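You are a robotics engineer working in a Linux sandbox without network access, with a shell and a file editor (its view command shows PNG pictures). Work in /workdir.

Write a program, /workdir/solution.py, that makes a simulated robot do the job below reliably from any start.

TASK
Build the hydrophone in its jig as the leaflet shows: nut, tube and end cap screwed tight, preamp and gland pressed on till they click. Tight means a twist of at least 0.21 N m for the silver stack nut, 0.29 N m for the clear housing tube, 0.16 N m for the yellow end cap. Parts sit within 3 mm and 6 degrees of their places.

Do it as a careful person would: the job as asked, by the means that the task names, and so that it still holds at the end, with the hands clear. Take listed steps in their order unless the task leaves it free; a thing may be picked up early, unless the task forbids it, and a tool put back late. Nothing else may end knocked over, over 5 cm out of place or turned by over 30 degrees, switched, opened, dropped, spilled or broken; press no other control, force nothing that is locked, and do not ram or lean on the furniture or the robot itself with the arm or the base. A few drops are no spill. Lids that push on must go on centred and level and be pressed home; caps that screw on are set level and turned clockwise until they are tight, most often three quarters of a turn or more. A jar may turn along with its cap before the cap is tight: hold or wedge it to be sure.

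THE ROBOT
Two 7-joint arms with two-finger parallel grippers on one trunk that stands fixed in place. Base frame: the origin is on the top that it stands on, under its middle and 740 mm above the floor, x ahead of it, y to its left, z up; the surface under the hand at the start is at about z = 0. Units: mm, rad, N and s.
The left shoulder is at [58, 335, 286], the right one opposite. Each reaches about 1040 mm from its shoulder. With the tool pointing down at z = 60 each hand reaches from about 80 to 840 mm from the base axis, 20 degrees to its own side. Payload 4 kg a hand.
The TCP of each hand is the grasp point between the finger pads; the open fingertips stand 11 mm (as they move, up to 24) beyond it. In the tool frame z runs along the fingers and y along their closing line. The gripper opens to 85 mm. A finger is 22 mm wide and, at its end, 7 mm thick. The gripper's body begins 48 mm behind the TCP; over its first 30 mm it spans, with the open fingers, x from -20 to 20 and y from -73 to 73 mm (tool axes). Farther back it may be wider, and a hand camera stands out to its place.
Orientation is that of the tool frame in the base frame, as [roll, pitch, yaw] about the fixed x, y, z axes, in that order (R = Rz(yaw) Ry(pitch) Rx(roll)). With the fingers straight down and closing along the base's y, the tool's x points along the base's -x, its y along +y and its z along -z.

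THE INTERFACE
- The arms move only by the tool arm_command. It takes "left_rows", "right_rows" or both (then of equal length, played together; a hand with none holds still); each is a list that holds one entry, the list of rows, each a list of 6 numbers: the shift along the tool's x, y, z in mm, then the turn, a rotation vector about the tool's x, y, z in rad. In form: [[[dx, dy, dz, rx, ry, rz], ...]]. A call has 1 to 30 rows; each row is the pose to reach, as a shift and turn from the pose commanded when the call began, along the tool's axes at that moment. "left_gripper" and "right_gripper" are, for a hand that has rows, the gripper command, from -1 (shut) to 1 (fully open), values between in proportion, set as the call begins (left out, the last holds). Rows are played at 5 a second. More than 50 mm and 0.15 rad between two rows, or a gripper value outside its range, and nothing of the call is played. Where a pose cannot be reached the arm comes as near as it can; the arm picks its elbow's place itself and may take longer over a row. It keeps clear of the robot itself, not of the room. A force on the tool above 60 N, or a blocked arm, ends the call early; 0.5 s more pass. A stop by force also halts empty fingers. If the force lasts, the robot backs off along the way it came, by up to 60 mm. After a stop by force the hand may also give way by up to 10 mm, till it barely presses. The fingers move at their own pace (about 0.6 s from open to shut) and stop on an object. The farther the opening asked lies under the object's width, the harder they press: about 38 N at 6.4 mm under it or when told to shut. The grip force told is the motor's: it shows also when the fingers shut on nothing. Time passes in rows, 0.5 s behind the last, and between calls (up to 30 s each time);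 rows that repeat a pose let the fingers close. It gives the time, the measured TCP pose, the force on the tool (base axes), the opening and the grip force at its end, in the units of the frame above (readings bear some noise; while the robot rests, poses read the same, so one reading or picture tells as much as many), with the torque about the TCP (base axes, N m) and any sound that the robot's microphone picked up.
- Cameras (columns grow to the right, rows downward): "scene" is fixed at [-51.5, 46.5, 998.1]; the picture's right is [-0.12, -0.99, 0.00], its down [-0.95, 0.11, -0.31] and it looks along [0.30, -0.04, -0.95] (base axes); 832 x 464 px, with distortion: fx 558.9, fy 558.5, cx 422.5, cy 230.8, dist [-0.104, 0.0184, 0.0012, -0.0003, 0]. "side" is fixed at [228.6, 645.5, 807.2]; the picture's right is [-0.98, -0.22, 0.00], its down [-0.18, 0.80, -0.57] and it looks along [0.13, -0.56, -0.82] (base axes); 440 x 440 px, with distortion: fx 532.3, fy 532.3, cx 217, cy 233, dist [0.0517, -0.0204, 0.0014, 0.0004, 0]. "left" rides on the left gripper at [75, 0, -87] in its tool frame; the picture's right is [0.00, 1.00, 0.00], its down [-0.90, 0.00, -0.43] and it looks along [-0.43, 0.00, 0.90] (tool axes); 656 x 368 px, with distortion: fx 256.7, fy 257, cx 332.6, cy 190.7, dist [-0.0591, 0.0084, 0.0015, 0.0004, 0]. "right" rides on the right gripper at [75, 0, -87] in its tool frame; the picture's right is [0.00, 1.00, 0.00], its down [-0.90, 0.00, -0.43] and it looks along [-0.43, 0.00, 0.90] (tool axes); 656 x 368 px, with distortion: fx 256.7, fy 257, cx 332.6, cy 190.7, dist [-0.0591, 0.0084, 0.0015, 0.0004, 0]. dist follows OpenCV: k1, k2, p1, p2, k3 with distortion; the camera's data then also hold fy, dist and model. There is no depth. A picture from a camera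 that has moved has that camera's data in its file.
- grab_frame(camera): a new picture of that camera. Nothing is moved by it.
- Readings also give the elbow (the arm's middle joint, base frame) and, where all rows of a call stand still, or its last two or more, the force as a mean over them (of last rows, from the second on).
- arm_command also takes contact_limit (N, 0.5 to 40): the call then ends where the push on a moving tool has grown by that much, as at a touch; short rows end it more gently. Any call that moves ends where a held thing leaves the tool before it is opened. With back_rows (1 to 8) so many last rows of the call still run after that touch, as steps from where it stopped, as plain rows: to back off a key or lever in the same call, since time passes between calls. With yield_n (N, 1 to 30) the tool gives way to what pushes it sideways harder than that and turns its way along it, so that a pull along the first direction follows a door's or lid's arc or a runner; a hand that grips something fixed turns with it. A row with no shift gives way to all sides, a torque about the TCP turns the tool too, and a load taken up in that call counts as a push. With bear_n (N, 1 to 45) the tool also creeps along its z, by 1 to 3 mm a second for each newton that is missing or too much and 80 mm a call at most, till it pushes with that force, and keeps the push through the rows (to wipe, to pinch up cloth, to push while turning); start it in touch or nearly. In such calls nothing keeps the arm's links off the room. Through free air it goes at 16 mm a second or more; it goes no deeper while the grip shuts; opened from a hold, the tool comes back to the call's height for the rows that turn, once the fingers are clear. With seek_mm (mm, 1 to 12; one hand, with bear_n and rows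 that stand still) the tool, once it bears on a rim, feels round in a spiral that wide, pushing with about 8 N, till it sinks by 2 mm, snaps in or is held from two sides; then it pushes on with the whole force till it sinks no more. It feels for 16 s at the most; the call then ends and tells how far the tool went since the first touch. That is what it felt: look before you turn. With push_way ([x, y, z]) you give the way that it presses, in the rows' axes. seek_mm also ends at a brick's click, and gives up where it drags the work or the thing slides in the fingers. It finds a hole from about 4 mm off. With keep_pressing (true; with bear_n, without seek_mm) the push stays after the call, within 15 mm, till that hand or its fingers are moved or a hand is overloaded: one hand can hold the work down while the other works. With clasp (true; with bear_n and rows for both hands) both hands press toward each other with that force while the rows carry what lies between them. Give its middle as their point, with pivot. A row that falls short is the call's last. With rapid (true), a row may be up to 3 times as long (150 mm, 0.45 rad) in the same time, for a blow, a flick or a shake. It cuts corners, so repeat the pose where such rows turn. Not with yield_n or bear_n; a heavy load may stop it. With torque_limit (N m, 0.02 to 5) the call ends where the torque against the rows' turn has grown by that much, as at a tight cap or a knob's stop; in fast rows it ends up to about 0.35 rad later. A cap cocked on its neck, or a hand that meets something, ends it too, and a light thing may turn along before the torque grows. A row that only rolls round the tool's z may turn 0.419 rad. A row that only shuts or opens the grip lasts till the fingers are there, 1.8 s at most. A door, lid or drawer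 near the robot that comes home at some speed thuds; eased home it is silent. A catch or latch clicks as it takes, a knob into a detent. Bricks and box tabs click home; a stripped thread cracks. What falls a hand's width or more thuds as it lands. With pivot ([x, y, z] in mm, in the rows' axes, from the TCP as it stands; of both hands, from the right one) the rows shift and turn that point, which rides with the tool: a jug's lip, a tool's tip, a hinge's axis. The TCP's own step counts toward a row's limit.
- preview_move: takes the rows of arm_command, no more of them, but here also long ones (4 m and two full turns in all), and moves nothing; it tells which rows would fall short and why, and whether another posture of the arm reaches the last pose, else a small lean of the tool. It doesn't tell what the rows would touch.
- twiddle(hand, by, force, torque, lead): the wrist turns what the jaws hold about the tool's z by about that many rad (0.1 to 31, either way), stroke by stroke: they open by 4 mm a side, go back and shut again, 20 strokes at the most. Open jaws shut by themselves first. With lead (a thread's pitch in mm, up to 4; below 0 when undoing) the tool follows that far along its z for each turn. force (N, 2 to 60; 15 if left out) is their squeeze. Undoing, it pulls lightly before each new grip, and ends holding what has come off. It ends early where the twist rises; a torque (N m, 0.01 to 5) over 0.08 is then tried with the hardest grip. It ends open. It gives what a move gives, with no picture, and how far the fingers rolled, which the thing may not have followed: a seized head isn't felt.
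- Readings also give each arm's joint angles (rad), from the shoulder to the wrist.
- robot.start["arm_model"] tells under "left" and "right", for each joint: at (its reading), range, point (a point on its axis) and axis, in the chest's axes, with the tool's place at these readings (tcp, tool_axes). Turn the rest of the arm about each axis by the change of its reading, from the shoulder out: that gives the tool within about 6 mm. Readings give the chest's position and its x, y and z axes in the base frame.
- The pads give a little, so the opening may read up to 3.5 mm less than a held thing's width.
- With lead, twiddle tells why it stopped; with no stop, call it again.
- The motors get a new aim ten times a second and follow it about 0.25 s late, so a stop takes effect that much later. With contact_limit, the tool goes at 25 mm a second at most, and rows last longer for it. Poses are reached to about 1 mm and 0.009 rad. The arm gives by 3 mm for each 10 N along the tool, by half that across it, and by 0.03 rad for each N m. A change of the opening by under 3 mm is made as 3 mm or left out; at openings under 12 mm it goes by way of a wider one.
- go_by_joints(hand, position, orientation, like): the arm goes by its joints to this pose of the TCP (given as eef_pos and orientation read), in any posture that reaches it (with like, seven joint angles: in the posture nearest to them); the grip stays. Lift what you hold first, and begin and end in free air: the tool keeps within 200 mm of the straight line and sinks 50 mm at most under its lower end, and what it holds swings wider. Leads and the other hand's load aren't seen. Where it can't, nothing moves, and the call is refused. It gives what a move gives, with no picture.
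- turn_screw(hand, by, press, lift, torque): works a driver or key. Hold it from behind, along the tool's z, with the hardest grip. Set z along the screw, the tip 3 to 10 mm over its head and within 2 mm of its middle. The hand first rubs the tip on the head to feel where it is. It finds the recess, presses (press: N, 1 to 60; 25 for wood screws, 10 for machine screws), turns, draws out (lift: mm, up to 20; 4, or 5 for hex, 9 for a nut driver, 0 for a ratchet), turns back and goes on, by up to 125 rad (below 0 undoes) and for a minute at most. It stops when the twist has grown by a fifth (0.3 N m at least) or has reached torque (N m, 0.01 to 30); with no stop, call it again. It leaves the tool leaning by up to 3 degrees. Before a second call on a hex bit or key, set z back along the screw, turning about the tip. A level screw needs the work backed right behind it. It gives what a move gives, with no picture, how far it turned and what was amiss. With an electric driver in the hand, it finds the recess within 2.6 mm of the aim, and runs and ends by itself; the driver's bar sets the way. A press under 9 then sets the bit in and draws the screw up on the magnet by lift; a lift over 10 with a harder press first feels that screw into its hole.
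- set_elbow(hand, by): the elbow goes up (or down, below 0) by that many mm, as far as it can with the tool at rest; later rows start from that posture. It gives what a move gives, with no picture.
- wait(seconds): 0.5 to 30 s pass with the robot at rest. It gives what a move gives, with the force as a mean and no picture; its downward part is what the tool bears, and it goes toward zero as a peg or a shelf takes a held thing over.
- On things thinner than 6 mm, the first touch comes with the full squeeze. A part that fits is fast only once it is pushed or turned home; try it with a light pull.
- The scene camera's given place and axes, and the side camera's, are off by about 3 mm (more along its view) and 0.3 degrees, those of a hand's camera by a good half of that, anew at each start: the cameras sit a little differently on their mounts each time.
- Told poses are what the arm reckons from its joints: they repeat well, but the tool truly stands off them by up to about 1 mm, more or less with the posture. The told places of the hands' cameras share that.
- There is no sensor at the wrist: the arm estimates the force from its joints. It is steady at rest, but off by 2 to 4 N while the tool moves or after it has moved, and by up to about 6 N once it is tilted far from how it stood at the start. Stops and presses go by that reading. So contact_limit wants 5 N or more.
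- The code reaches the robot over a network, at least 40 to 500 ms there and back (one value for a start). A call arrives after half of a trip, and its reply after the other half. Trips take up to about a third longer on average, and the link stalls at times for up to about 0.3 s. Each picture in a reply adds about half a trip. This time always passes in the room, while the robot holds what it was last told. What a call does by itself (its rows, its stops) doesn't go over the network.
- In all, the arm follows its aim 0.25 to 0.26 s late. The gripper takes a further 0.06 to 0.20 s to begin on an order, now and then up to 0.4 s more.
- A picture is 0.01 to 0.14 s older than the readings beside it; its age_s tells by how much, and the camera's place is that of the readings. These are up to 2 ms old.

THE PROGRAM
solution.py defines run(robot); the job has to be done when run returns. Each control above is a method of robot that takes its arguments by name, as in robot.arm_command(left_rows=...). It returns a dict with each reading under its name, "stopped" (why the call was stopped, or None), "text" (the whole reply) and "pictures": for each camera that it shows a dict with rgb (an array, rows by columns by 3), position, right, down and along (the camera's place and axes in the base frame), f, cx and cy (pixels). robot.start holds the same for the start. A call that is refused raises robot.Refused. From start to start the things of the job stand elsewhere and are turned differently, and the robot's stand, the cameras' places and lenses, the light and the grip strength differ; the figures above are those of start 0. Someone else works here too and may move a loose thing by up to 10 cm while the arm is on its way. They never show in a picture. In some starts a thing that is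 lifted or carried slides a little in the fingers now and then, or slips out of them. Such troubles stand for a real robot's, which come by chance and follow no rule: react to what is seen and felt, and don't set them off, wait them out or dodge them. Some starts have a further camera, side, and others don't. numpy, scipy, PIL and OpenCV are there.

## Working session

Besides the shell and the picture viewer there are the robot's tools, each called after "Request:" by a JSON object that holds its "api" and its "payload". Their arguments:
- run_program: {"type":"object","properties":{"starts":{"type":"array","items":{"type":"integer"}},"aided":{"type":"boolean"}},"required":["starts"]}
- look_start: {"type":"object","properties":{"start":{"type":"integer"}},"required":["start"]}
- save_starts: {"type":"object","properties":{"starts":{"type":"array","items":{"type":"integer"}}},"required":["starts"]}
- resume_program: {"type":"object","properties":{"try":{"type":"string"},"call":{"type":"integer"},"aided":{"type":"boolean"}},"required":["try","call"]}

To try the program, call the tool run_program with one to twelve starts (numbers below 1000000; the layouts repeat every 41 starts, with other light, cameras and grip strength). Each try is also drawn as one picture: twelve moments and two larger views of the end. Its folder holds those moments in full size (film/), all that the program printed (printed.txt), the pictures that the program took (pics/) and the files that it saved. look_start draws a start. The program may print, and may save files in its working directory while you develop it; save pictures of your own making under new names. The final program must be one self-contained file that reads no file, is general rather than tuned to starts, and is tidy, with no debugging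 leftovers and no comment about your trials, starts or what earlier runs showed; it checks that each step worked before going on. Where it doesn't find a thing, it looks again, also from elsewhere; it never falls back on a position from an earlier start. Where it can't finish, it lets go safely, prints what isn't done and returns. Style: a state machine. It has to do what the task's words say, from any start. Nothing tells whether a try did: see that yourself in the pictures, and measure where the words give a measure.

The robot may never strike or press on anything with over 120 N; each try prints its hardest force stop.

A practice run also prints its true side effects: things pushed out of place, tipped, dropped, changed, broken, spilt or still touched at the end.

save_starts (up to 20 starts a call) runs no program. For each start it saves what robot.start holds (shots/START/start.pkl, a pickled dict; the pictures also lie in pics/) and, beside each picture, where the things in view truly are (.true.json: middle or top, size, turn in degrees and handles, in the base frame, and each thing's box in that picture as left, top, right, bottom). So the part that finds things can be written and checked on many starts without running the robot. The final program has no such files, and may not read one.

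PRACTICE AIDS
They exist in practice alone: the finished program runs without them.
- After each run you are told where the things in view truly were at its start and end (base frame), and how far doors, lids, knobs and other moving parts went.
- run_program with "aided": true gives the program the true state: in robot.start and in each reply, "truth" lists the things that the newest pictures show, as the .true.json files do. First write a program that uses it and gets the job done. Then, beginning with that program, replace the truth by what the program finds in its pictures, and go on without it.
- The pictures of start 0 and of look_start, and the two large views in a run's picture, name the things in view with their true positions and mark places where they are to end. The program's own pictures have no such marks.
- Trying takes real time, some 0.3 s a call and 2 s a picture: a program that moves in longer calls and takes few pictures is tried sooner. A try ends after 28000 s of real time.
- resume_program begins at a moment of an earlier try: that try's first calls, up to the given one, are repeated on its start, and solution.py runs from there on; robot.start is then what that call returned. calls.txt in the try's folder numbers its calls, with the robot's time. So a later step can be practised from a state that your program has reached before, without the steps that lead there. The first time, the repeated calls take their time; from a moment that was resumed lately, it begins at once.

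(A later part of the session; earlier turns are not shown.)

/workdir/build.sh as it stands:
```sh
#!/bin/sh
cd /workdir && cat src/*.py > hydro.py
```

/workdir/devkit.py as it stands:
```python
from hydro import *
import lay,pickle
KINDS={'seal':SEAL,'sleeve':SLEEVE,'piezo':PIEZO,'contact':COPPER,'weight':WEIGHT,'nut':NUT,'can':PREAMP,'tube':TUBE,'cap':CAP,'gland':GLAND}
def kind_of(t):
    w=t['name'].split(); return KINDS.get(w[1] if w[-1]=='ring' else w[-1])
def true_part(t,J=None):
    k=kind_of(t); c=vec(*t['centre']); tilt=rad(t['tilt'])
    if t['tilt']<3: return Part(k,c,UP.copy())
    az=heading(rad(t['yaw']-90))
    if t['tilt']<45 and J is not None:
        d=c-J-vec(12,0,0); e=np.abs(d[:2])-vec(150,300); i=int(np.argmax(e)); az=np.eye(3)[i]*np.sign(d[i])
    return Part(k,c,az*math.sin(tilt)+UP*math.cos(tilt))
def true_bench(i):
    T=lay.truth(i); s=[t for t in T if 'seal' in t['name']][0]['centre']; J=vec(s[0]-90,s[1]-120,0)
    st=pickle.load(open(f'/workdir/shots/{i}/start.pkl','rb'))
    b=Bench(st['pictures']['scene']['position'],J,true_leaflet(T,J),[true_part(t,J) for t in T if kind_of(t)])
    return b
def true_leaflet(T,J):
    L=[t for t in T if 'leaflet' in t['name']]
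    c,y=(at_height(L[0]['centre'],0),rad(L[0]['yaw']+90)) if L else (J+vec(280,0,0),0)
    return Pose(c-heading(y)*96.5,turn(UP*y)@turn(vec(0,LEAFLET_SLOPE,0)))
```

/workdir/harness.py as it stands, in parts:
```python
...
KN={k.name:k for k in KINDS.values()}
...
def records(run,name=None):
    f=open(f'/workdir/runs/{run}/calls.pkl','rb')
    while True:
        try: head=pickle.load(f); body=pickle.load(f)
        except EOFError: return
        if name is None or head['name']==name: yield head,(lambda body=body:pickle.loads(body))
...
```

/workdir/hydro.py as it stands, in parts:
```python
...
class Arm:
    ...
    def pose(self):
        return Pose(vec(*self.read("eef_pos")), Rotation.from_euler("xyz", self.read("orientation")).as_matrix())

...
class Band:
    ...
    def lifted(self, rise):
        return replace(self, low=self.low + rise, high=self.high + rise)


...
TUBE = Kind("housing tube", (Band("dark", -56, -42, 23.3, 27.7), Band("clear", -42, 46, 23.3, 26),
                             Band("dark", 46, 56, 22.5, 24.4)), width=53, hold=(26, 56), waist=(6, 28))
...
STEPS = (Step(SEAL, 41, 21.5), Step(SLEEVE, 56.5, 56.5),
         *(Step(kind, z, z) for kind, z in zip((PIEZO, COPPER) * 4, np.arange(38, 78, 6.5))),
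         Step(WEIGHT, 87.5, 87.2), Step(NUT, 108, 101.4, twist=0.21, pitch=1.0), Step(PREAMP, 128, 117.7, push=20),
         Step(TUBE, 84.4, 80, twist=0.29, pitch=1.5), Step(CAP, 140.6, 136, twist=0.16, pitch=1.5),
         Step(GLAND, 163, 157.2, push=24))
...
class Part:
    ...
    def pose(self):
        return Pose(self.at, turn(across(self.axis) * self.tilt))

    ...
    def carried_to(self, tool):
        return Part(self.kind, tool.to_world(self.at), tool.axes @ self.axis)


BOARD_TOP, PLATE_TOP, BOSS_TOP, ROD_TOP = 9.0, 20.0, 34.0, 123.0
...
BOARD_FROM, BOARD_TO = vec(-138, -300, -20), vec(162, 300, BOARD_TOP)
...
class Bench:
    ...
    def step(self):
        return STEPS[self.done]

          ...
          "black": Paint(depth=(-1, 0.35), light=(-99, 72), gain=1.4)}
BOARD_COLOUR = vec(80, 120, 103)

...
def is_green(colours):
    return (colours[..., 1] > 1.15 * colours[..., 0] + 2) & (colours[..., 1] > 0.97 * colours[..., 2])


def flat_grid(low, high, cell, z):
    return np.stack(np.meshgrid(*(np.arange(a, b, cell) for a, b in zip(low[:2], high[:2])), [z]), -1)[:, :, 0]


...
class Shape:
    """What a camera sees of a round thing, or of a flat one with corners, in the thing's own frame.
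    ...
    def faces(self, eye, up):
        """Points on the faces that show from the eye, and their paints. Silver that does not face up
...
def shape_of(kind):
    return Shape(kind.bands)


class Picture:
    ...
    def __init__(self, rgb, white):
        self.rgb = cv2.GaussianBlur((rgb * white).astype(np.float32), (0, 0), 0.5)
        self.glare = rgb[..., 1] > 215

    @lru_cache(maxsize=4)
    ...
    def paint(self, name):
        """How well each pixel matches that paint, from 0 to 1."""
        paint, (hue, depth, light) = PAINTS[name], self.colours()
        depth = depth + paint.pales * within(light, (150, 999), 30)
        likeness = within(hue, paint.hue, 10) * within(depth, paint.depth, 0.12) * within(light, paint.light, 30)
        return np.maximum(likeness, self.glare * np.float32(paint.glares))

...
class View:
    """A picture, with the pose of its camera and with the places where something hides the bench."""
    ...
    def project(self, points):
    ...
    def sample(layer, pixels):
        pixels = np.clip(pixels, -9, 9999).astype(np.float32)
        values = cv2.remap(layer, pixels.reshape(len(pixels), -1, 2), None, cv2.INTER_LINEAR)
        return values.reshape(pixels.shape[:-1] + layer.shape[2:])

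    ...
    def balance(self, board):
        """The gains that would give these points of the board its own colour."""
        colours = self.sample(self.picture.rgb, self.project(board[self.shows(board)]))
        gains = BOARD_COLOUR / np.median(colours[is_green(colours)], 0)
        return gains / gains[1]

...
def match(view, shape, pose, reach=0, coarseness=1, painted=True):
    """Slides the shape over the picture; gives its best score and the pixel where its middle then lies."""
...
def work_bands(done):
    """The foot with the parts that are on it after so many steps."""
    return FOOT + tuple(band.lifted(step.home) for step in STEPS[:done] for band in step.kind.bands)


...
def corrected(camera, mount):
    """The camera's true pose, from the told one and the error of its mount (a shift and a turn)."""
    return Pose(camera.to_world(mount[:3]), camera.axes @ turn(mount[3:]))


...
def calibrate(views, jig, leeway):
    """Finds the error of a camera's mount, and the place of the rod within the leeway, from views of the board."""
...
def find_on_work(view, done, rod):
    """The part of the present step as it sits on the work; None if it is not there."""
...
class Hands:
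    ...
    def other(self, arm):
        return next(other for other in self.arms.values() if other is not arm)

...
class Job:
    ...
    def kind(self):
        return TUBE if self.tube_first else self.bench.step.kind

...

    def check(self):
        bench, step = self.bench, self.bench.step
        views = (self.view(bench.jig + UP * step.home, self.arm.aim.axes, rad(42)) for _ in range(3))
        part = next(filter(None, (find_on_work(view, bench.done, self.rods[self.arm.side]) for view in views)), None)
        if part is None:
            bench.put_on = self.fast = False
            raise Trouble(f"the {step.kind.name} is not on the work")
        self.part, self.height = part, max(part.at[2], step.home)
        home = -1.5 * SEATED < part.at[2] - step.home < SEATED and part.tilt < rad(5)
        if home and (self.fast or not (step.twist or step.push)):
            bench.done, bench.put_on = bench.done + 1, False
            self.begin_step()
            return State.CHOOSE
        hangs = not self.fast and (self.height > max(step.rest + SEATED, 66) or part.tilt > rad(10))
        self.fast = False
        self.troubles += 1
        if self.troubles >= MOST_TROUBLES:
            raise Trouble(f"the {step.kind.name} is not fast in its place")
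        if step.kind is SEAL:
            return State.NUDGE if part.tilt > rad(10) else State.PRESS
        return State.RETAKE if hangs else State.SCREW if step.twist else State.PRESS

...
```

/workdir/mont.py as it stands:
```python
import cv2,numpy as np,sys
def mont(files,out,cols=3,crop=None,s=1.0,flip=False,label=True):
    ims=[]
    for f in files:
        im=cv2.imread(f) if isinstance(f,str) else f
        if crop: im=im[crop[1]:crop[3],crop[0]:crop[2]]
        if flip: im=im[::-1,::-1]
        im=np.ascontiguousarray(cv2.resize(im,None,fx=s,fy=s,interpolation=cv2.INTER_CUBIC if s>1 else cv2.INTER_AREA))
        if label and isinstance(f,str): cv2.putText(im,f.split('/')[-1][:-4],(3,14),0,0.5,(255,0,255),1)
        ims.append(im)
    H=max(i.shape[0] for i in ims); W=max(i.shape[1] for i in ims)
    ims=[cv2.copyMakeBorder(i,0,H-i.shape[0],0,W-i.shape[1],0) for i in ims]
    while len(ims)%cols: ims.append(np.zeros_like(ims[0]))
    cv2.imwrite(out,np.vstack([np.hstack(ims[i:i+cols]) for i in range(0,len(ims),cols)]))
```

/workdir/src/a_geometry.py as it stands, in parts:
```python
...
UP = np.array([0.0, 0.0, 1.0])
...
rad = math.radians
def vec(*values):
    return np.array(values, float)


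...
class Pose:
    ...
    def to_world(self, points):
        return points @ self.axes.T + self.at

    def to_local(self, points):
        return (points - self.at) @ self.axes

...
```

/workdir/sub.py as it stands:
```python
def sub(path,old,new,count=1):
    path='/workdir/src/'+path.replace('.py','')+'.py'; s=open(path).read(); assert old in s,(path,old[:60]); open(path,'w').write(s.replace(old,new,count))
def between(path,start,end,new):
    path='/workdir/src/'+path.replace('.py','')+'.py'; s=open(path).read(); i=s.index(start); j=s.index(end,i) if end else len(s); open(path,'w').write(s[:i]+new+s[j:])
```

```bash
cd /workdir && export OMP_NUM_THREADS=1 && cat > t/tube128.py <<'E'
import glob,json,re
from harness import *
def load(j):
    pic=json.load(open(j)); pic['rgb']=np.ascontiguousarray(cv2.imread(j[:-5]+'.png')[...,::-1])
    return pic,Pose(vec(*pic["position"]), np.column_stack([pic[w] for w in ("right","down","along")]))
d='runs/041_start128/pics/'; jig=vec(355,-40,0)
vs=[load(d+f'{n:03d}_right.json') for n in (36,40,43,48,52,55)]
board=jig+flat_grid(BOARD_FROM,BOARD_TO,10,BOARD_TOP).reshape(-1,3)
white=View(*vs[0],1).balance(board); print(white)
mount,rod=calibrate([View(*v,white) for v in vs],jig,20); print(mount,rod)
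def parts(view,shape,pose):
    points,paints=shape.faces(pose.to_local(view.camera.at),pose.axes[2])
    return round(float(match(view,shape,pose,painted=False)[0]),2),{str(p):round(float(view.sample(view.picture.paint(p),view.project(pose.to_world(points[paints==p]))).mean()),2) for p in set(paints)}
for n in (491,494,497):
    pic,told=load(d+f'{n}_right.json')
    for g in(1,1.25,1.5):
        v=View(pic,corrected(told,mount),white*g); step=STEPS[12]
        shape=Shape(TUBE.bands,screens=tuple(b.lifted(-step.home) for b in work_bands(12)))
        p=find_on_work(v,12,rod); pose=Pose(rod+UP*80,np.eye(3))
        print(n,g,p and p.at.round(1),round(float(match(v,shape,pose,1)[0]),2),parts(v,shape,pose))
S={}
for run in sorted(r.split('/')[-2] for r in glob.glob('/workdir/runs/03[236]_*/calls.pkl')):
    if 'stress' in open(f'runs/{run}/printed.txt').readline(): continue
    for head,body in records(run,'find_on_work'):
        if head['done']<9: continue
        view,done,rod=body(); kind=STEPS[done].kind; p=find_on_work(view,done,rod)
        shape=Shape(kind.bands,screens=tuple(b.lifted(-STEPS[done].home) for b in work_bands(done)))
        S.setdefault(kind.name,[]).append((round(float(match(view,shape,p.pose)[0]),2),round(float(match(view,shape,p.pose,painted=False)[0]),2)) if p else (0,0))
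for k,v in S.items(): print(k,sorted(v))
E
python - < t/tube128.py
```

```text
[0.97309591 1.         1.02992993]
[-1.29473153 -1.4882344  -1.01496824 -0.00200693  0.0018652  -0.00084548] [355.06186879 -40.70783562   0.        ]
491 1 None 0.19 (0.51, {'dark': 0.93, 'clear': 0.19})
491 1.25 [355.2 -40.7  80.3] 0.36 (0.51, {'dark': 0.89, 'clear': 0.48})
491 1.5 [355.2 -40.7  80.3] 0.48 (0.51, {'dark': 0.85, 'clear': 0.76})
494 1 None 0.13 (0.48, {'dark': 0.87, 'clear': 0.13})
494 1.25 [355.1 -40.8  80.4] 0.24 (0.48, {'dark': 0.84, 'clear': 0.31})
494 1.5 [355.1 -40.8  80.4] 0.34 (0.48, {'dark': 0.79, 'clear': 0.52})
497 1 None 0.12 (0.44, {'dark': 0.85, 'clear': 0.14})
497 1.25 [355.2 -40.7  80.4] 0.24 (0.44, {'dark': 0.8, 'clear': 0.37})
497 1.5 [355.2 -40.7  80.4] 0.35 (0.44, {'dark': 0.76, 'clear': 0.63})
tail weight [(0, 0), (0, 0), (0, 0), (0.5, 0.52), (0.52, 0.52), (0.53, 0.56), (0.54, 0.56), (0.55, 0.58), (0.56, 0.59), (0.58, 0.61), (0.59, 0.61), (0.61, 0.61), (0.61, 0.63), (0.62, 0.62), (0.62, 0.64)]
stack nut [(0, 0), (0, 0), (0, 0), (0.44, 0.44), (0.44, 0.55), (0.54, 0.6), (0.56, 0.65), (0.57, 0.58), (0.57, 0.69), (0.62, 0.67), (0.63, 0.64), (0.65, 0.66), (0.65, 0.67), (0.65, 0.67), (0.66, 0.67), (0.66, 0.67), (0.69, 0.71)]
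preamp [(0, 0), (0, 0), (0, 0), (0, 0), (0, 0), (0, 0), (0, 0), (0, 0), (0, 0), (0.45, 0.51), (0.48, 0.54), (0.53, 0.58), (0.53, 0.59), (0.54, 0.59), (0.54, 0.61), (0.55, 0.59), (0.57, 0.62)]
housing tube [(0.28, 0.48), (0.4, 0.44), (0.43, 0.44), (0.43, 0.47), (0.44, 0.43), (0.48, 0.44), (0.48, 0.45), (0.48, 0.47), (0.49, 0.47)]
end cap [(0.67, 0.67), (0.67, 0.67), (0.7, 0.7), (0.71, 0.73), (0.75, 0.76), (0.76, 0.76), (0.76, 0.76), (0.76, 0.77), (0.78, 0.79)]
cable gland [(0.58, 0.53), (0.65, 0.58), (0.69, 0.6), (0.69, 0.62), (0.7, 0.62), (0.74, 0.64), (0.77, 0.66)]
```

```bash
cd /workdir && cp hydro.py t/hydro_041.py && cat t/stock.py; ls runs/*/calls.pkl | wc -l; ls runs/*/calls.pkl | cut -d/ -f2 | cut -d_ -f1 | uniq -c | tr '\n' ' '
```

```text
from harness import *; from rig import *
_ts=take_stock
def take_stock(*a): return {p:p.belief for p in _ts(*a)}
import glob
# replays recorded take_stock calls with a wanted kind; prints those that disagree with the truth
tot=Counter(); t0=time.time()
only=os.environ.get('K')
for run in [r[5:] for r in sorted(glob.glob('runs/'+os.environ.get('R','027')+'*'))][int(os.environ.get('A',0))::int(os.environ.get('N',1))]:
    if not os.path.exists(f'runs/{run}/calls.pkl'): continue
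    for head,load in records(run,'take_stock'):
        if only and STEPS[min(head['done'],14)].kind.name!=only and not os.environ.get('ALL'): continue
        a=load()
        if a is None or len(a)<5: continue
        b,views,around,radius,K=a
        if only and K.name!=only: continue
        sc=take_stock(b,views,around,radius,K)
        T=[true_part(t,b.jig) for t in head['truth'] if kind_of(t) is K and t['centre'][2]>-50 and np.linalg.norm(vec(*t['centre'][:2])-b.jig[:2])>15]
        vis=[q for q in T if showing(views,q) and np.linalg.norm((q.at-around)[:2])<radius]
        got={p:s for p,s in sc.items() if p.kind is K}; msg=[]
        for p,s in got.items():
            q=min(T,key=lambda q:np.linalg.norm(q.at-p.at)) if T else None
            e=np.linalg.norm(q.at-p.at) if q else 999; an=min(abs(math.degrees(p.tilt-q.tilt)),abs(180-math.degrees(p.tilt+q.tilt)) if K.either_way else 999) if q else 0
            if e>3+3*(len(views)<2) or an>10: msg.append(f'WRONG {p.at.round()} sc {s:.2f} e{e:.0f} a{an:.0f}'); tot['wrong']+=1
            elif s<float(os.environ.get('LOW',.3)): msg.append(f'low {s:.2f} tilt {math.degrees(p.tilt):.0f}'); tot['low']+=1
            else: tot['ok']+=1
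        for q in vis:
            if not any(np.linalg.norm(p.at-q.at)<10 for p in got): msg.append(f'MISS {q.at.round()} tilt {math.degrees(q.tilt):.0f}'); tot['miss']+=1
        if msg: print(f"{run}:{head['n']}",K.name,len(views),'; '.join(msg),flush=True)
print(dict(tot),f'{time.time()-t0:.0f}s')
64
      3 026      10 027      10 031      10 032      12 033      10 036       6 037       1 038       1 039       1 040 
```

```bash
cd /workdir && export OMP_NUM_THREADS=1 && python - <<'E'
from sub import *
sub('f_sight','''def flat_grid(low''','''def exposure(rgb):
    """The gain that gives the board its usual lightness, as far as the picture shows enough of it."""
    colours = rgb[::6, ::6]
    board = is_green(colours)
    return (BOARD_COLOUR[1] / np.median(colours[board][:, 1])) ** min(board.mean() / 0.08, 1) if board.any() else 1


def flat_grid(low''')
sub('f_sight','''        self.rgb = cv2.GaussianBlur((rgb * white).astype(np.float32), (0, 0), 0.5)
''','''        self.rgb = cv2.GaussianBlur((rgb * white).astype(np.float32), (0, 0), 0.5)
        self.rgb *= exposure(self.rgb)
''')
sub('f_sight','BOARD_COLOUR = vec(80, 120, 103)','BOARD_COLOUR = vec(77, 115, 99)')
E
./build.sh; cat > t/cmp.py <<'E'
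from harness import *; import glob
from multiprocessing import Pool
real=H.exposure
def one(run):
    rows=[]
    for head,body in records(run):
        name=head['name']
        if name not in('find_again','find_held','find_on_work'): continue
        res=[]
        for ex in(lambda r:1,real):
            H.exposure=ex; a=body(); v=a[0]
            if name=='find_on_work' and 'stress' in open(f'runs/{run}/printed.txt').readline(): break
            p=getattr(H,name)(*a)
            kind=STEPS[a[1]].kind if name=='find_on_work' else a[-1].kind
            if p is not None and name=='find_held': p=p.carried_to(a[1])
            T=[t for t in head['truth'] if kind_of(t) is kind]
            if p is None or not T: res.append((0,99)); continue
            e=min(np.linalg.norm(p.at-t['centre']) for t in T)
            res.append((float(match(v,shape_of(kind),p.pose)[0]),e))
        else: rows.append((run,head['n'],name,kind.name,float(real(v.picture.rgb/ (1 if 0 else 1))),*res[0],*res[1]))
    return rows
runs=sorted(r.split('/')[-2] for r in glob.glob('/workdir/runs/03[1236]_*/calls.pkl'))
with Pool(2) as P: R=sum(P.map(one,runs),[])
pickle.dump(R,open('t/cmp.pkl','wb'))
for name in('find_again','find_held','find_on_work'):
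    for k in KN:
        r=np.array([x[5:] for x in R if x[2]==name and x[3]==k])
        if len(r)==0: continue
        g=(r[:,1]<99)|(r[:,3]<99); r=r[g]
        print(name,k,len(r),'score p5/med',np.percentile(r[:,0],[5,50]).round(2),np.percentile(r[:,2],[5,50]).round(2),'bad',(r[:,1]>3).sum(),(r[:,3]>3).sum(),'err',np.median(r[:,1]).round(2),np.median(r[:,3]).round(2))
E
timeout 570 python - < t/cmp.py
```

```text
find_again seal ring 41 score p5/med [0.56 0.6 ] [0.55 0.6 ] bad 2 2 err 0.86 0.86
find_again sleeve 58 score p5/med [0.53 0.63] [0.53 0.63] bad 1 1 err 0.84 0.84
find_again piezo ring 101 score p5/med [0.5  0.68] [0.5  0.68] bad 0 0 err 0.45 0.45
find_again contact ring 103 score p5/med [0.41 0.7 ] [0.41 0.7 ] bad 0 0 err 0.97 0.97
find_again tail weight 48 score p5/med [0.4 0.7] [0.4 0.7] bad 0 0 err 0.7 0.7
find_again stack nut 82 score p5/med [0.39 0.6 ] [0.39 0.6 ] bad 0 0 err 0.6 0.6
find_again preamp 83 score p5/med [0.36 0.54] [0.38 0.54] bad 1 0 err 0.65 0.65
find_again housing tube 57 score p5/med [0.42 0.55] [0.36 0.55] bad 1 3 err 0.74 0.74
find_again end cap 31 score p5/med [0.27 0.74] [0.29 0.73] bad 1 1 err 0.67 0.67
find_again cable gland 32 score p5/med [0.45 0.59] [0.45 0.58] bad 0 0 err 0.82 0.83
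find_held seal ring 32 score p5/med [0.25 0.37] [0.25 0.37] bad 2 2 err 1.76 1.76
find_held sleeve 54 score p5/med [0.21 0.32] [0.21 0.32] bad 2 2 err 0.84 0.84
find_held piezo ring 90 score p5/med [0.28 0.36] [0.28 0.36] bad 0 0 err 0.82 0.82
find_held contact ring 86 score p5/med [0.34 0.46] [0.34 0.46] bad 2 2 err 0.95 0.95
find_held tail weight 39 score p5/med [0.44 0.55] [0.43 0.54] bad 0 0 err 0.99 0.99
find_held stack nut 71 score p5/med [0.22 0.49] [0.2  0.49] bad 0 0 err 0.81 0.81
find_held preamp 73 score p5/med [0.17 0.4 ] [0.17 0.4 ] bad 0 0 err 0.78 0.77
find_held housing tube 56 score p5/med [0.27 0.5 ] [0.32 0.49] bad 0 0 err 0.9 0.9
find_held end cap 29 score p5/med [0.29 0.56] [0.29 0.56] bad 1 1 err 0.67 0.67
find_held cable gland 30 score p5/med [0.09 0.47] [0.09 0.46] bad 0 0 err 0.86 0.86
find_on_work seal ring 43 score p5/med [0.19 0.25] [0.19 0.25] bad 2 2 err 1.75 1.75
find_on_work sleeve 24 score p5/med [0.37 0.45] [0.37 0.44] bad 0 0 err 1.24 1.24
find_on_work piezo ring 89 score p5/med [0.31 0.41] [0.31 0.42] bad 0 0 err 0.96 0.96
find_on_work contact ring 93 score p5/med [0.28 0.37] [0.28 0.37] bad 0 0 err 1.1 1.1
find_on_work tail weight 21 score p5/med [0.44 0.5 ] [0.44 0.5 ] bad 0 0 err 0.84 0.84
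find_on_work stack nut 22 score p5/med [0.39 0.56] [0.39 0.55] bad 6 6 err 1.06 1.06
find_on_work preamp 16 score p5/med [0.47 0.54] [0.47 0.54] bad 0 0 err 1.0 1.01
find_on_work housing tube 17 score p5/med [0.3  0.44] [0.36 0.45] bad 0 0 err 0.42 0.42
find_on_work end cap 17 score p5/med [0.67 0.73] [0.67 0.73] bad 0 0 err 0.64 0.65
find_on_work cable gland 15 score p5/med [0.49 0.63] [0.51 0.62] bad 0 0 err 0.6 0.59
```

```bash
cd /workdir && export OMP_NUM_THREADS=1 && python - <<'E'
from harness import *
R=pickle.load(open('t/cmp.pkl','rb'))
real=H.exposure
for x in R:
    if (abs(x[5]-x[7])>.09) or (x[2]=='find_on_work' and x[3]=='stack nut' and 3<x[6]<99):
        for head,body in records(x[0],x[2]):
            if head['n']==x[1]:
                H.exposure=lambda r:1; v=body()[0]
                print(x[:4],np.round(x[5:],2),'gain',round(float(real(v.picture.rgb)),2),'share',is_green(v.picture.rgb).mean().round(2))
E
```

```text
('031_start43', 58, 'find_again', 'housing tube') [ 0.53  0.88  0.   99.  ] gain 1.06 share 0.26
('031_start46', 446, 'find_on_work', 'housing tube') [0.35 0.92 0.47 0.92] gain 1.23 share 0.53
('031_start49', 495, 'find_on_work', 'housing tube') [0.44 0.37 0.54 0.38] gain 1.28 share 0.36
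('031_start50', 505, 'find_again', 'housing tube') [0.44 0.35 0.6  0.34] gain 0.7 share 0.12
('031_start53', 479, 'find_on_work', 'housing tube') [0.35 0.37 0.44 0.37] gain 1.19 share 0.43
('032_start43', 58, 'find_again', 'housing tube') [ 0.53  0.88  0.   99.  ] gain 1.06 share 0.26
('032_start54', 502, 'find_on_work', 'stack nut') [0.48 3.82 0.48 3.81] gain 1.22 share 0.42
('032_start54', 507, 'find_on_work', 'stack nut') [0.54 3.79 0.55 3.79] gain 1.05 share 0.24
('032_start54', 516, 'find_on_work', 'stack nut') [0.39 4.64 0.39 4.64] gain 1.01 share 0.42
('032_start55', 616, 'find_on_work', 'housing tube') [0.28 0.28 0.38 0.21] gain 1.06 share 0.39
('032_start57', 66, 'find_held', 'housing tube') [0.24 0.69 0.46 0.69] gain 0.77 share 0.15
('032_start57', 551, 'find_on_work', 'stack nut') [0.35 3.03 0.35 3.03] gain 0.84 share 0.42
('032_start57', 560, 'find_on_work', 'stack nut') [0.47 4.23 0.46 4.21] gain 0.81 share 0.25
('032_start57', 766, 'find_on_work', 'stack nut') [0.47 3.96 0.47 3.97] gain 0.88 share 0.27
('032_start59', 699, 'find_on_work', 'cable gland') [0.71 1.17 0.58 1.17] gain 1.23 share 0.34
('033_start84', 314, 'find_held', 'preamp') [0.47 1.12 0.36 1.12] gain 0.9 share 0.27
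('033_start84', 559, 'find_held', 'preamp') [0.52 0.83 0.43 0.83] gain 0.91 share 0.27
('033_start90', 205, 'find_held', 'preamp') [0.34 0.96 0.47 0.96] gain 1.24 share 0.27
('033_start90', 303, 'find_again', 'preamp') [ 0.   99.    0.31  1.66] gain 1.3 share 0.47
('033_start95', 269, 'find_held', 'cable gland') [0.47 1.02 0.37 0.91] gain 1.13 share 0.37
('036_start101', 630, 'find_again', 'preamp') [0.35 1.55 0.47 1.56] gain 1.25 share 0.43
('036_start103', 84, 'find_held', 'stack nut') [0.3  1.28 0.45 1.28] gain 1.28 share 0.4
('036_start104', 67, 'find_held', 'housing tube') [0.22 1.3  0.39 1.3 ] gain 0.73 share 0.15
```

```bash
cd /workdir && for r in 032_start54 032_start57; do grep -E "find_on_work stack|twiddle|LOWER 10|TROUBLE" runs/$r/log.txt | sed 's/[a-z]* joints allow a turn about the tool.s z of: \[[^]]*\]//' | awk '/LOWER 10/{f=1} f' | head -16 | cut -c1-210; echo; done
```

```text
(no output)
```

```bash
cd /workdir && for r in 032_start54 032_start57; do grep -E "find_on_work stack|twiddle|FIT 10|TROUBLE|INJ" runs/$r/log.txt | sed 's/[a-z]* joints allow a turn about the tool.s z of: \[[^]]*\]//' | awk '/FIT 10/{f=1} f' | head -16 | cut -c1-210; echo; done
```

```text
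[486 847] FIT 10 r cpu 73
[496 911]       twiddle {'by': 8} p [353.7, -139.0, 119.0] F [0.4, 0.2, -0.7] Mz 0.01 w 41.3 q7 -2.475 | fingers rolled: 7.994 strokes: 4
[498 956]       twiddle {'by': 8} p [354.2, -139.6, 119.5] F [-1.1, 1.1, -1.3] Mz -0.13 w 41.3 q7 -0.972 | fingers rolled: 7.994 strokes: 4
[498 956] TROUBLE the stack nut does not get tight
[502 960]     find_on_work stack nut [ 354.1 -139.6   97.3] ax [-0.01  0.01  1.  ] true [355.0, -140.0, 101.0] tilt 180 err [-0.9  0.4 -3.7] sc 0.46
[504 962] TROUBLE the stack nut does not get tight
[507 965]     find_on_work stack nut [ 354.1 -139.6   97.4] ax [0.01 0.01 1.  ] true [355.0, -140.0, 101.0] tilt 180 err [-0.9  0.4 -3.6] sc 0.53
[511 1005]       twiddle {'by': 8} p [353.8, -139.5, 118.0] F [-0.6, 0.4, -0.3] Mz -0.07 w 41.6 q7 -2.885 | fingers rolled: 7.994 strokes: 4
[511 1005] TROUBLE the stack nut does not get tight
[516 1009]     find_on_work stack nut [ 354.  -139.5   96.5] ax [-0.01  0.    1.  ] true [355.0, -139.0, 101.0] tilt 180 err [-1.  -0.5 -4.5] sc 0.35
[519 1014] TROUBLE the stack nut does not get tight
[522 1015] TROUBLE set_elbow was refused: 422.36904356674415 is not a number from -400 to 400

[488 829] FIT 10 l cpu 108
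[492 833] INJECT stack nut FIT [ 108. -175.  210.]
[492 833] TROUBLE injected drop of stack nut
[510 860] TROUBLE stopped in row 5 (left hand): the held thing left the tool; the commanded pose is now the measured one
[531 896] FIT 10 l cpu 114
[539 944]       twiddle {'by': 8} p [355.6, 9.8, 123.4] F [-1.6, 1.0, 2.2] Mz -0.19 w 41.6 q7 2.993 | fingers rolled: 7.994 strokes: 4
[541 989]       twiddle {'by': 8} p [354.8, 10.6, 120.9] F [-0.8, 0.7, 1.1] Mz -0.15 w 41.6 q7 0.986 | fingers rolled: 7.994 strokes: 4
[543 1025]       twiddle {'by': 8} p [355.4, 11.1, 121.0] F [-1.1, 1.1, 0.8] Mz -0.12 w 41.2 q7 2.395 | fingers rolled: 7.994 strokes: 4
[545 1069]       twiddle {'by': 8} p [354.5, 10.3, 120.5] F [-1.5, 0.1, 0.5] Mz -0.09 w 41.2 q7 0.895 | fingers rolled: 7.994 strokes: 4
[547 1105]       twiddle {'by': 8} p [355.1, 9.5, 120.3] F [-1.3, 0.9, 1.4] Mz -0.04 w 41.2 q7 2.3 | fingers rolled: 7.994 strokes: 4
[547 1105] TROUBLE the stack nut does not get tight
[551 1108]     find_on_work stack nut [355.1  10.7  98.2] ax [0.   0.01 1.  ] true [355.0, 10.0, 101.0] tilt 180 err [ 0.1  0.7 -2.8] sc 0.36
[555 1148]       twiddle {'by': 8} p [354.4, 10.6, 118.4] F [-1.5, 0.2, 1.1] Mz -0.01 w 41.6 q7 2.96 | fingers rolled: 7.994 strokes: 4
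[555 1148] TROUBLE the stack nut does not get tight
[560 1151]     find_on_work stack nut [354.6  10.1  96.9] ax [-0.01 -0.    1.  ] true [354.0, 10.0, 101.0] tilt 180 err [ 0.6  0.1 -4.1] sc 0.43
[578 1160] TROUBLE the stack nut does not get tight
```

```bash
cd /workdir && python - <<'E'
from sub import *
sub('j_job','''    def check(self):
        bench, step = self.bench, self.bench.step
        views = (self.view(bench.jig + UP * step.home, self.arm.aim.axes, rad(42)) for _ in range(3))
        part = next(filter(None, (find_on_work(view, bench.done, self.rods[self.arm.side]) for view in views)), None)
        if part is None:
''','''    def see_on_work(self):
        """The part as it sits on the work; None if neither hand's camera finds it there from two sides."""
        bench = self.bench
        for self.arm, _ in product((self.arm, self.hands.other(self.arm)), range(2)):
            view = self.view(bench.jig + UP * bench.step.home, self.arm.aim.axes, rad(42))
            part = find_on_work(view, bench.done, self.rods[self.arm.side])
            if part is not None:
                return part
        return None

    def check(self):
        bench, step = self.bench, self.bench.step
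        part = self.see_on_work()
        if part is None:
''')
E
./build.sh; n=$(grep twiddle runs/041_start129/calls.txt | tail -1 | cut -d' ' -f1); sed -n "$((n)),\$p" runs/041_start129/calls.txt | awk '{printf "%s %d %s; ",$1,$2,substr($4,1,4)}'; python - <<'E'
from mont import mont
import glob,re
f=sorted([x for x in glob.glob('runs/041_start129/pics/*.png')],key=lambda x:int(x.split('/')[-1].split('_')[0]))
print([x.split('/')[-1] for x in f[-24:]])
mont(f[-20:],'v/a.png',cols=4,crop=(160,0,500,368))
E
```

```text
523 1276 twid; 524 1277 arm_; 525 1278 arm_; 526 1278 prev; 527 1279 arm_; 528 1279 grab; 529 1280 prev; 530 1284 arm_; 531 1284 prev; 532 1287 arm_; 533 1287 grab; 534 1287 prev; 535 1290 arm_; 536 1290 grab; 537 1291 prev; 538 1293 arm_; 539 1293 prev; 540 1293 grab; 541 1294 arm_; 542 1298 arm_; 543 1299 arm_; 544 1301 arm_; 545 1302 prev; 546 1306 arm_; 547 1306 grab; 548 1308 arm_; 549 1311 arm_; 550 1311 grab; 551 1329 arm_; 552 1330 arm_; 553 1332 arm_; 554 1332 grab; 555 1350 arm_; 556 1351 arm_; 557 1352 arm_; 558 1353 grab; 559 1371 arm_; 560 1372 arm_; 561 1373 arm_; 562 1373 grab; 563 1392 arm_; 564 1393 arm_; 565 1394 arm_; 566 1395 arm_; 567 1395 prev; 568 1400 arm_; 569 1400 grab; 570 1402 arm_; 571 1405 arm_; 572 1408 arm_; 573 1409 arm_; 574 1411 arm_; 575 1411 prev; 576 1413 arm_; 577 1413 grab; 578 1413 prev; 579 1415 arm_; 580 1415 grab; 581 1416 prev; 582 1417 arm_; 583 1418 prev; 584 1418 grab; 585 1419 arm_; 586 1423 arm_; 587 1425 arm_; 588 1427 arm_; 589 1427 prev; 590 1432 arm_; 591 1432 grab; 592 1434 arm_; 593 1436 arm_; 594 1439 arm_; 595 1440 arm_; 596 1442 arm_; 597 1444 arm_; 598 1445 arm_; 599 1445 prev; 600 1448 arm_; 601 1448 grab; 602 1448 prev; 603 1451 arm_; ['507_left.png', '510_left.png', '514_left.png', '522_left.png',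 '541_left.png', '548_right.png', '551_right.png', '555_right.png', '562_right.png', '580_right.png', '585_left.png', '588_left.png', '592_left.png', '599_left.png', '602_left.png', '607_left.png', '611_left.png', '615_left.png', '622_left.png', '631_left.png', '634_left.png', '638_left.png', '645_left.png', '655_left.png']
```

View /workdir/v/a.png

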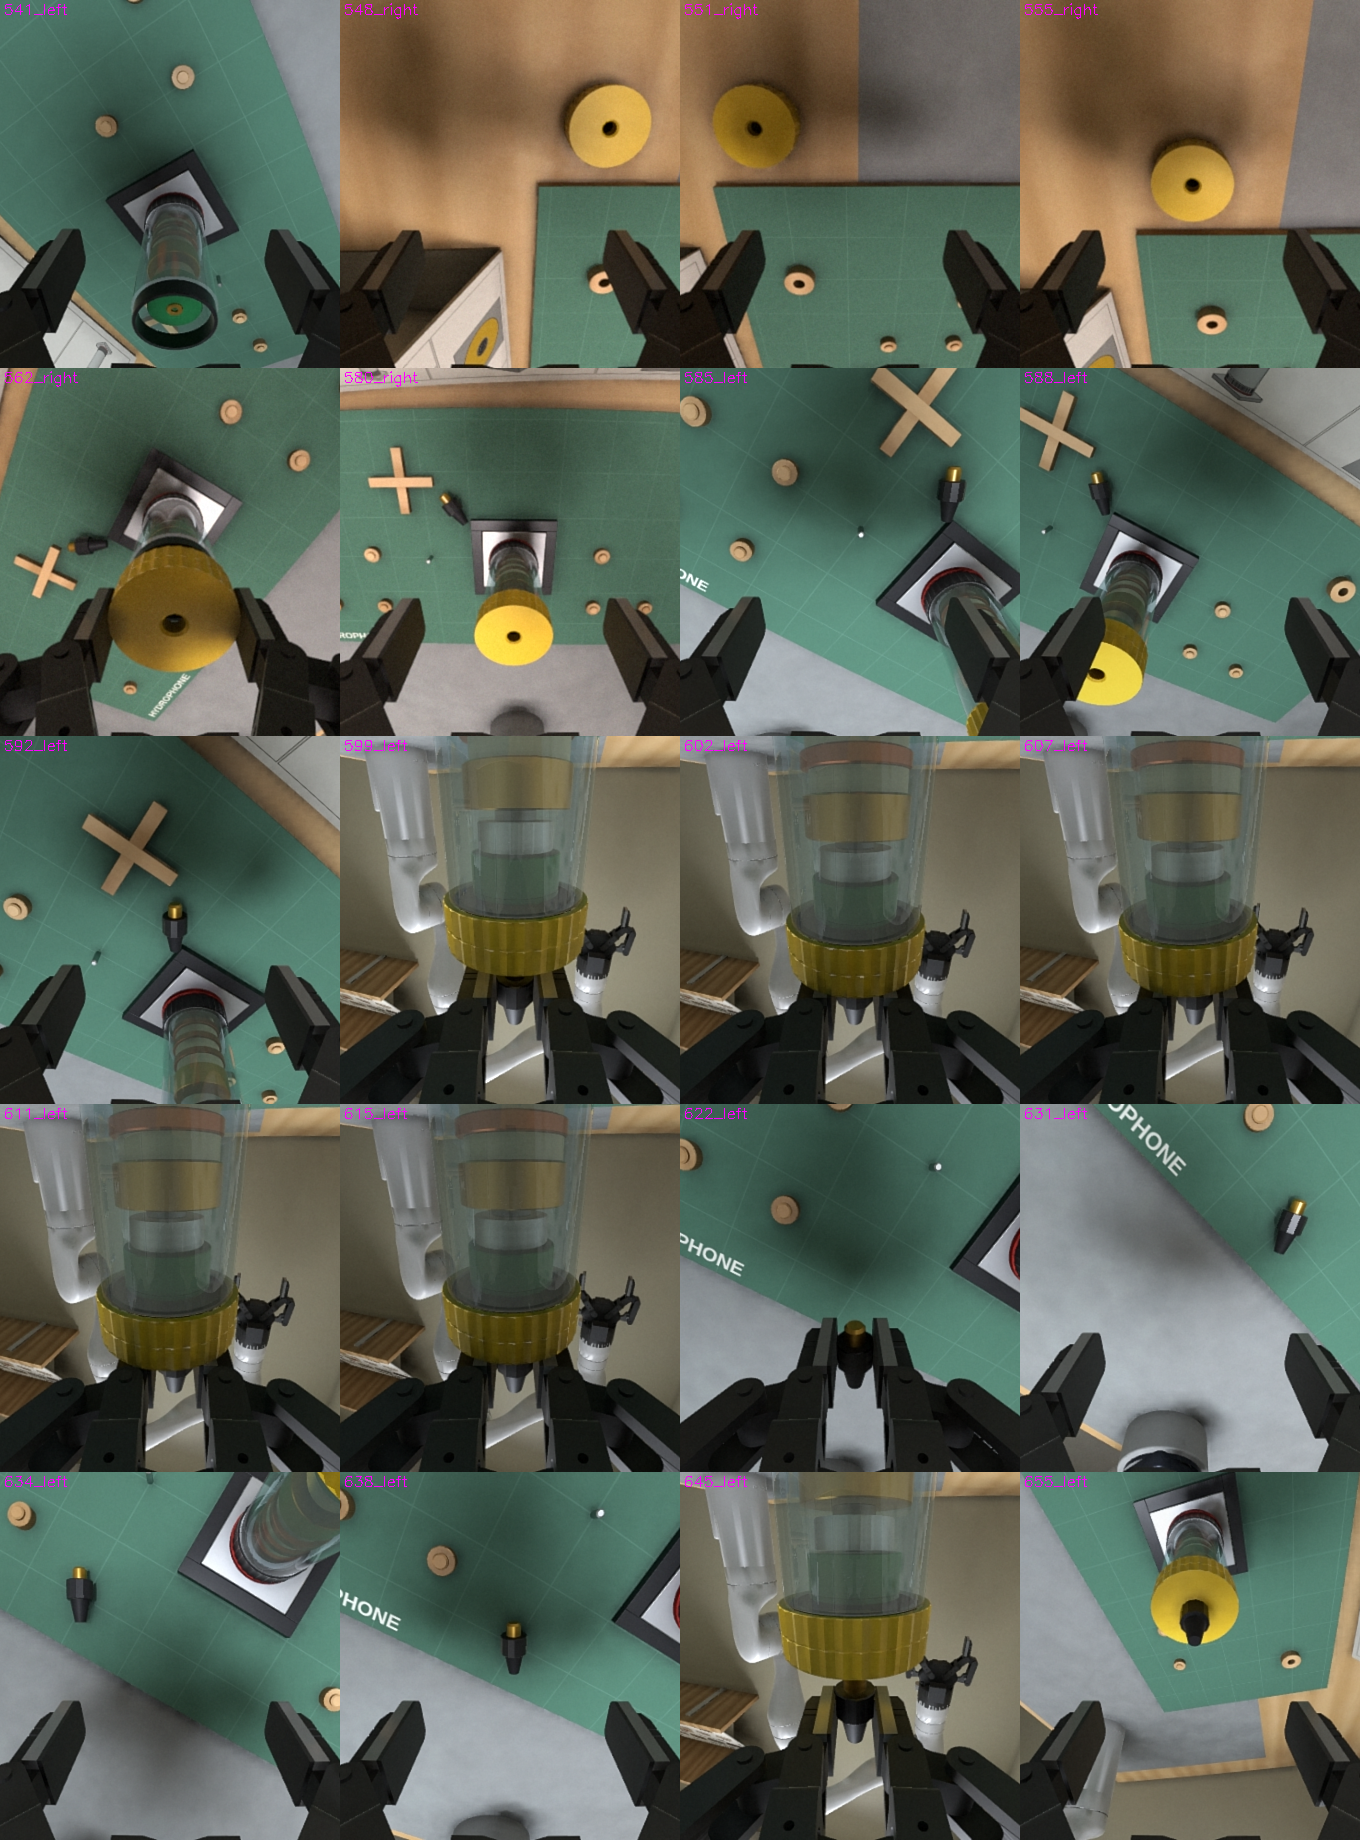

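```bash
cd /workdir && cp hydro.py solution.py
```

```text
(no output)
```

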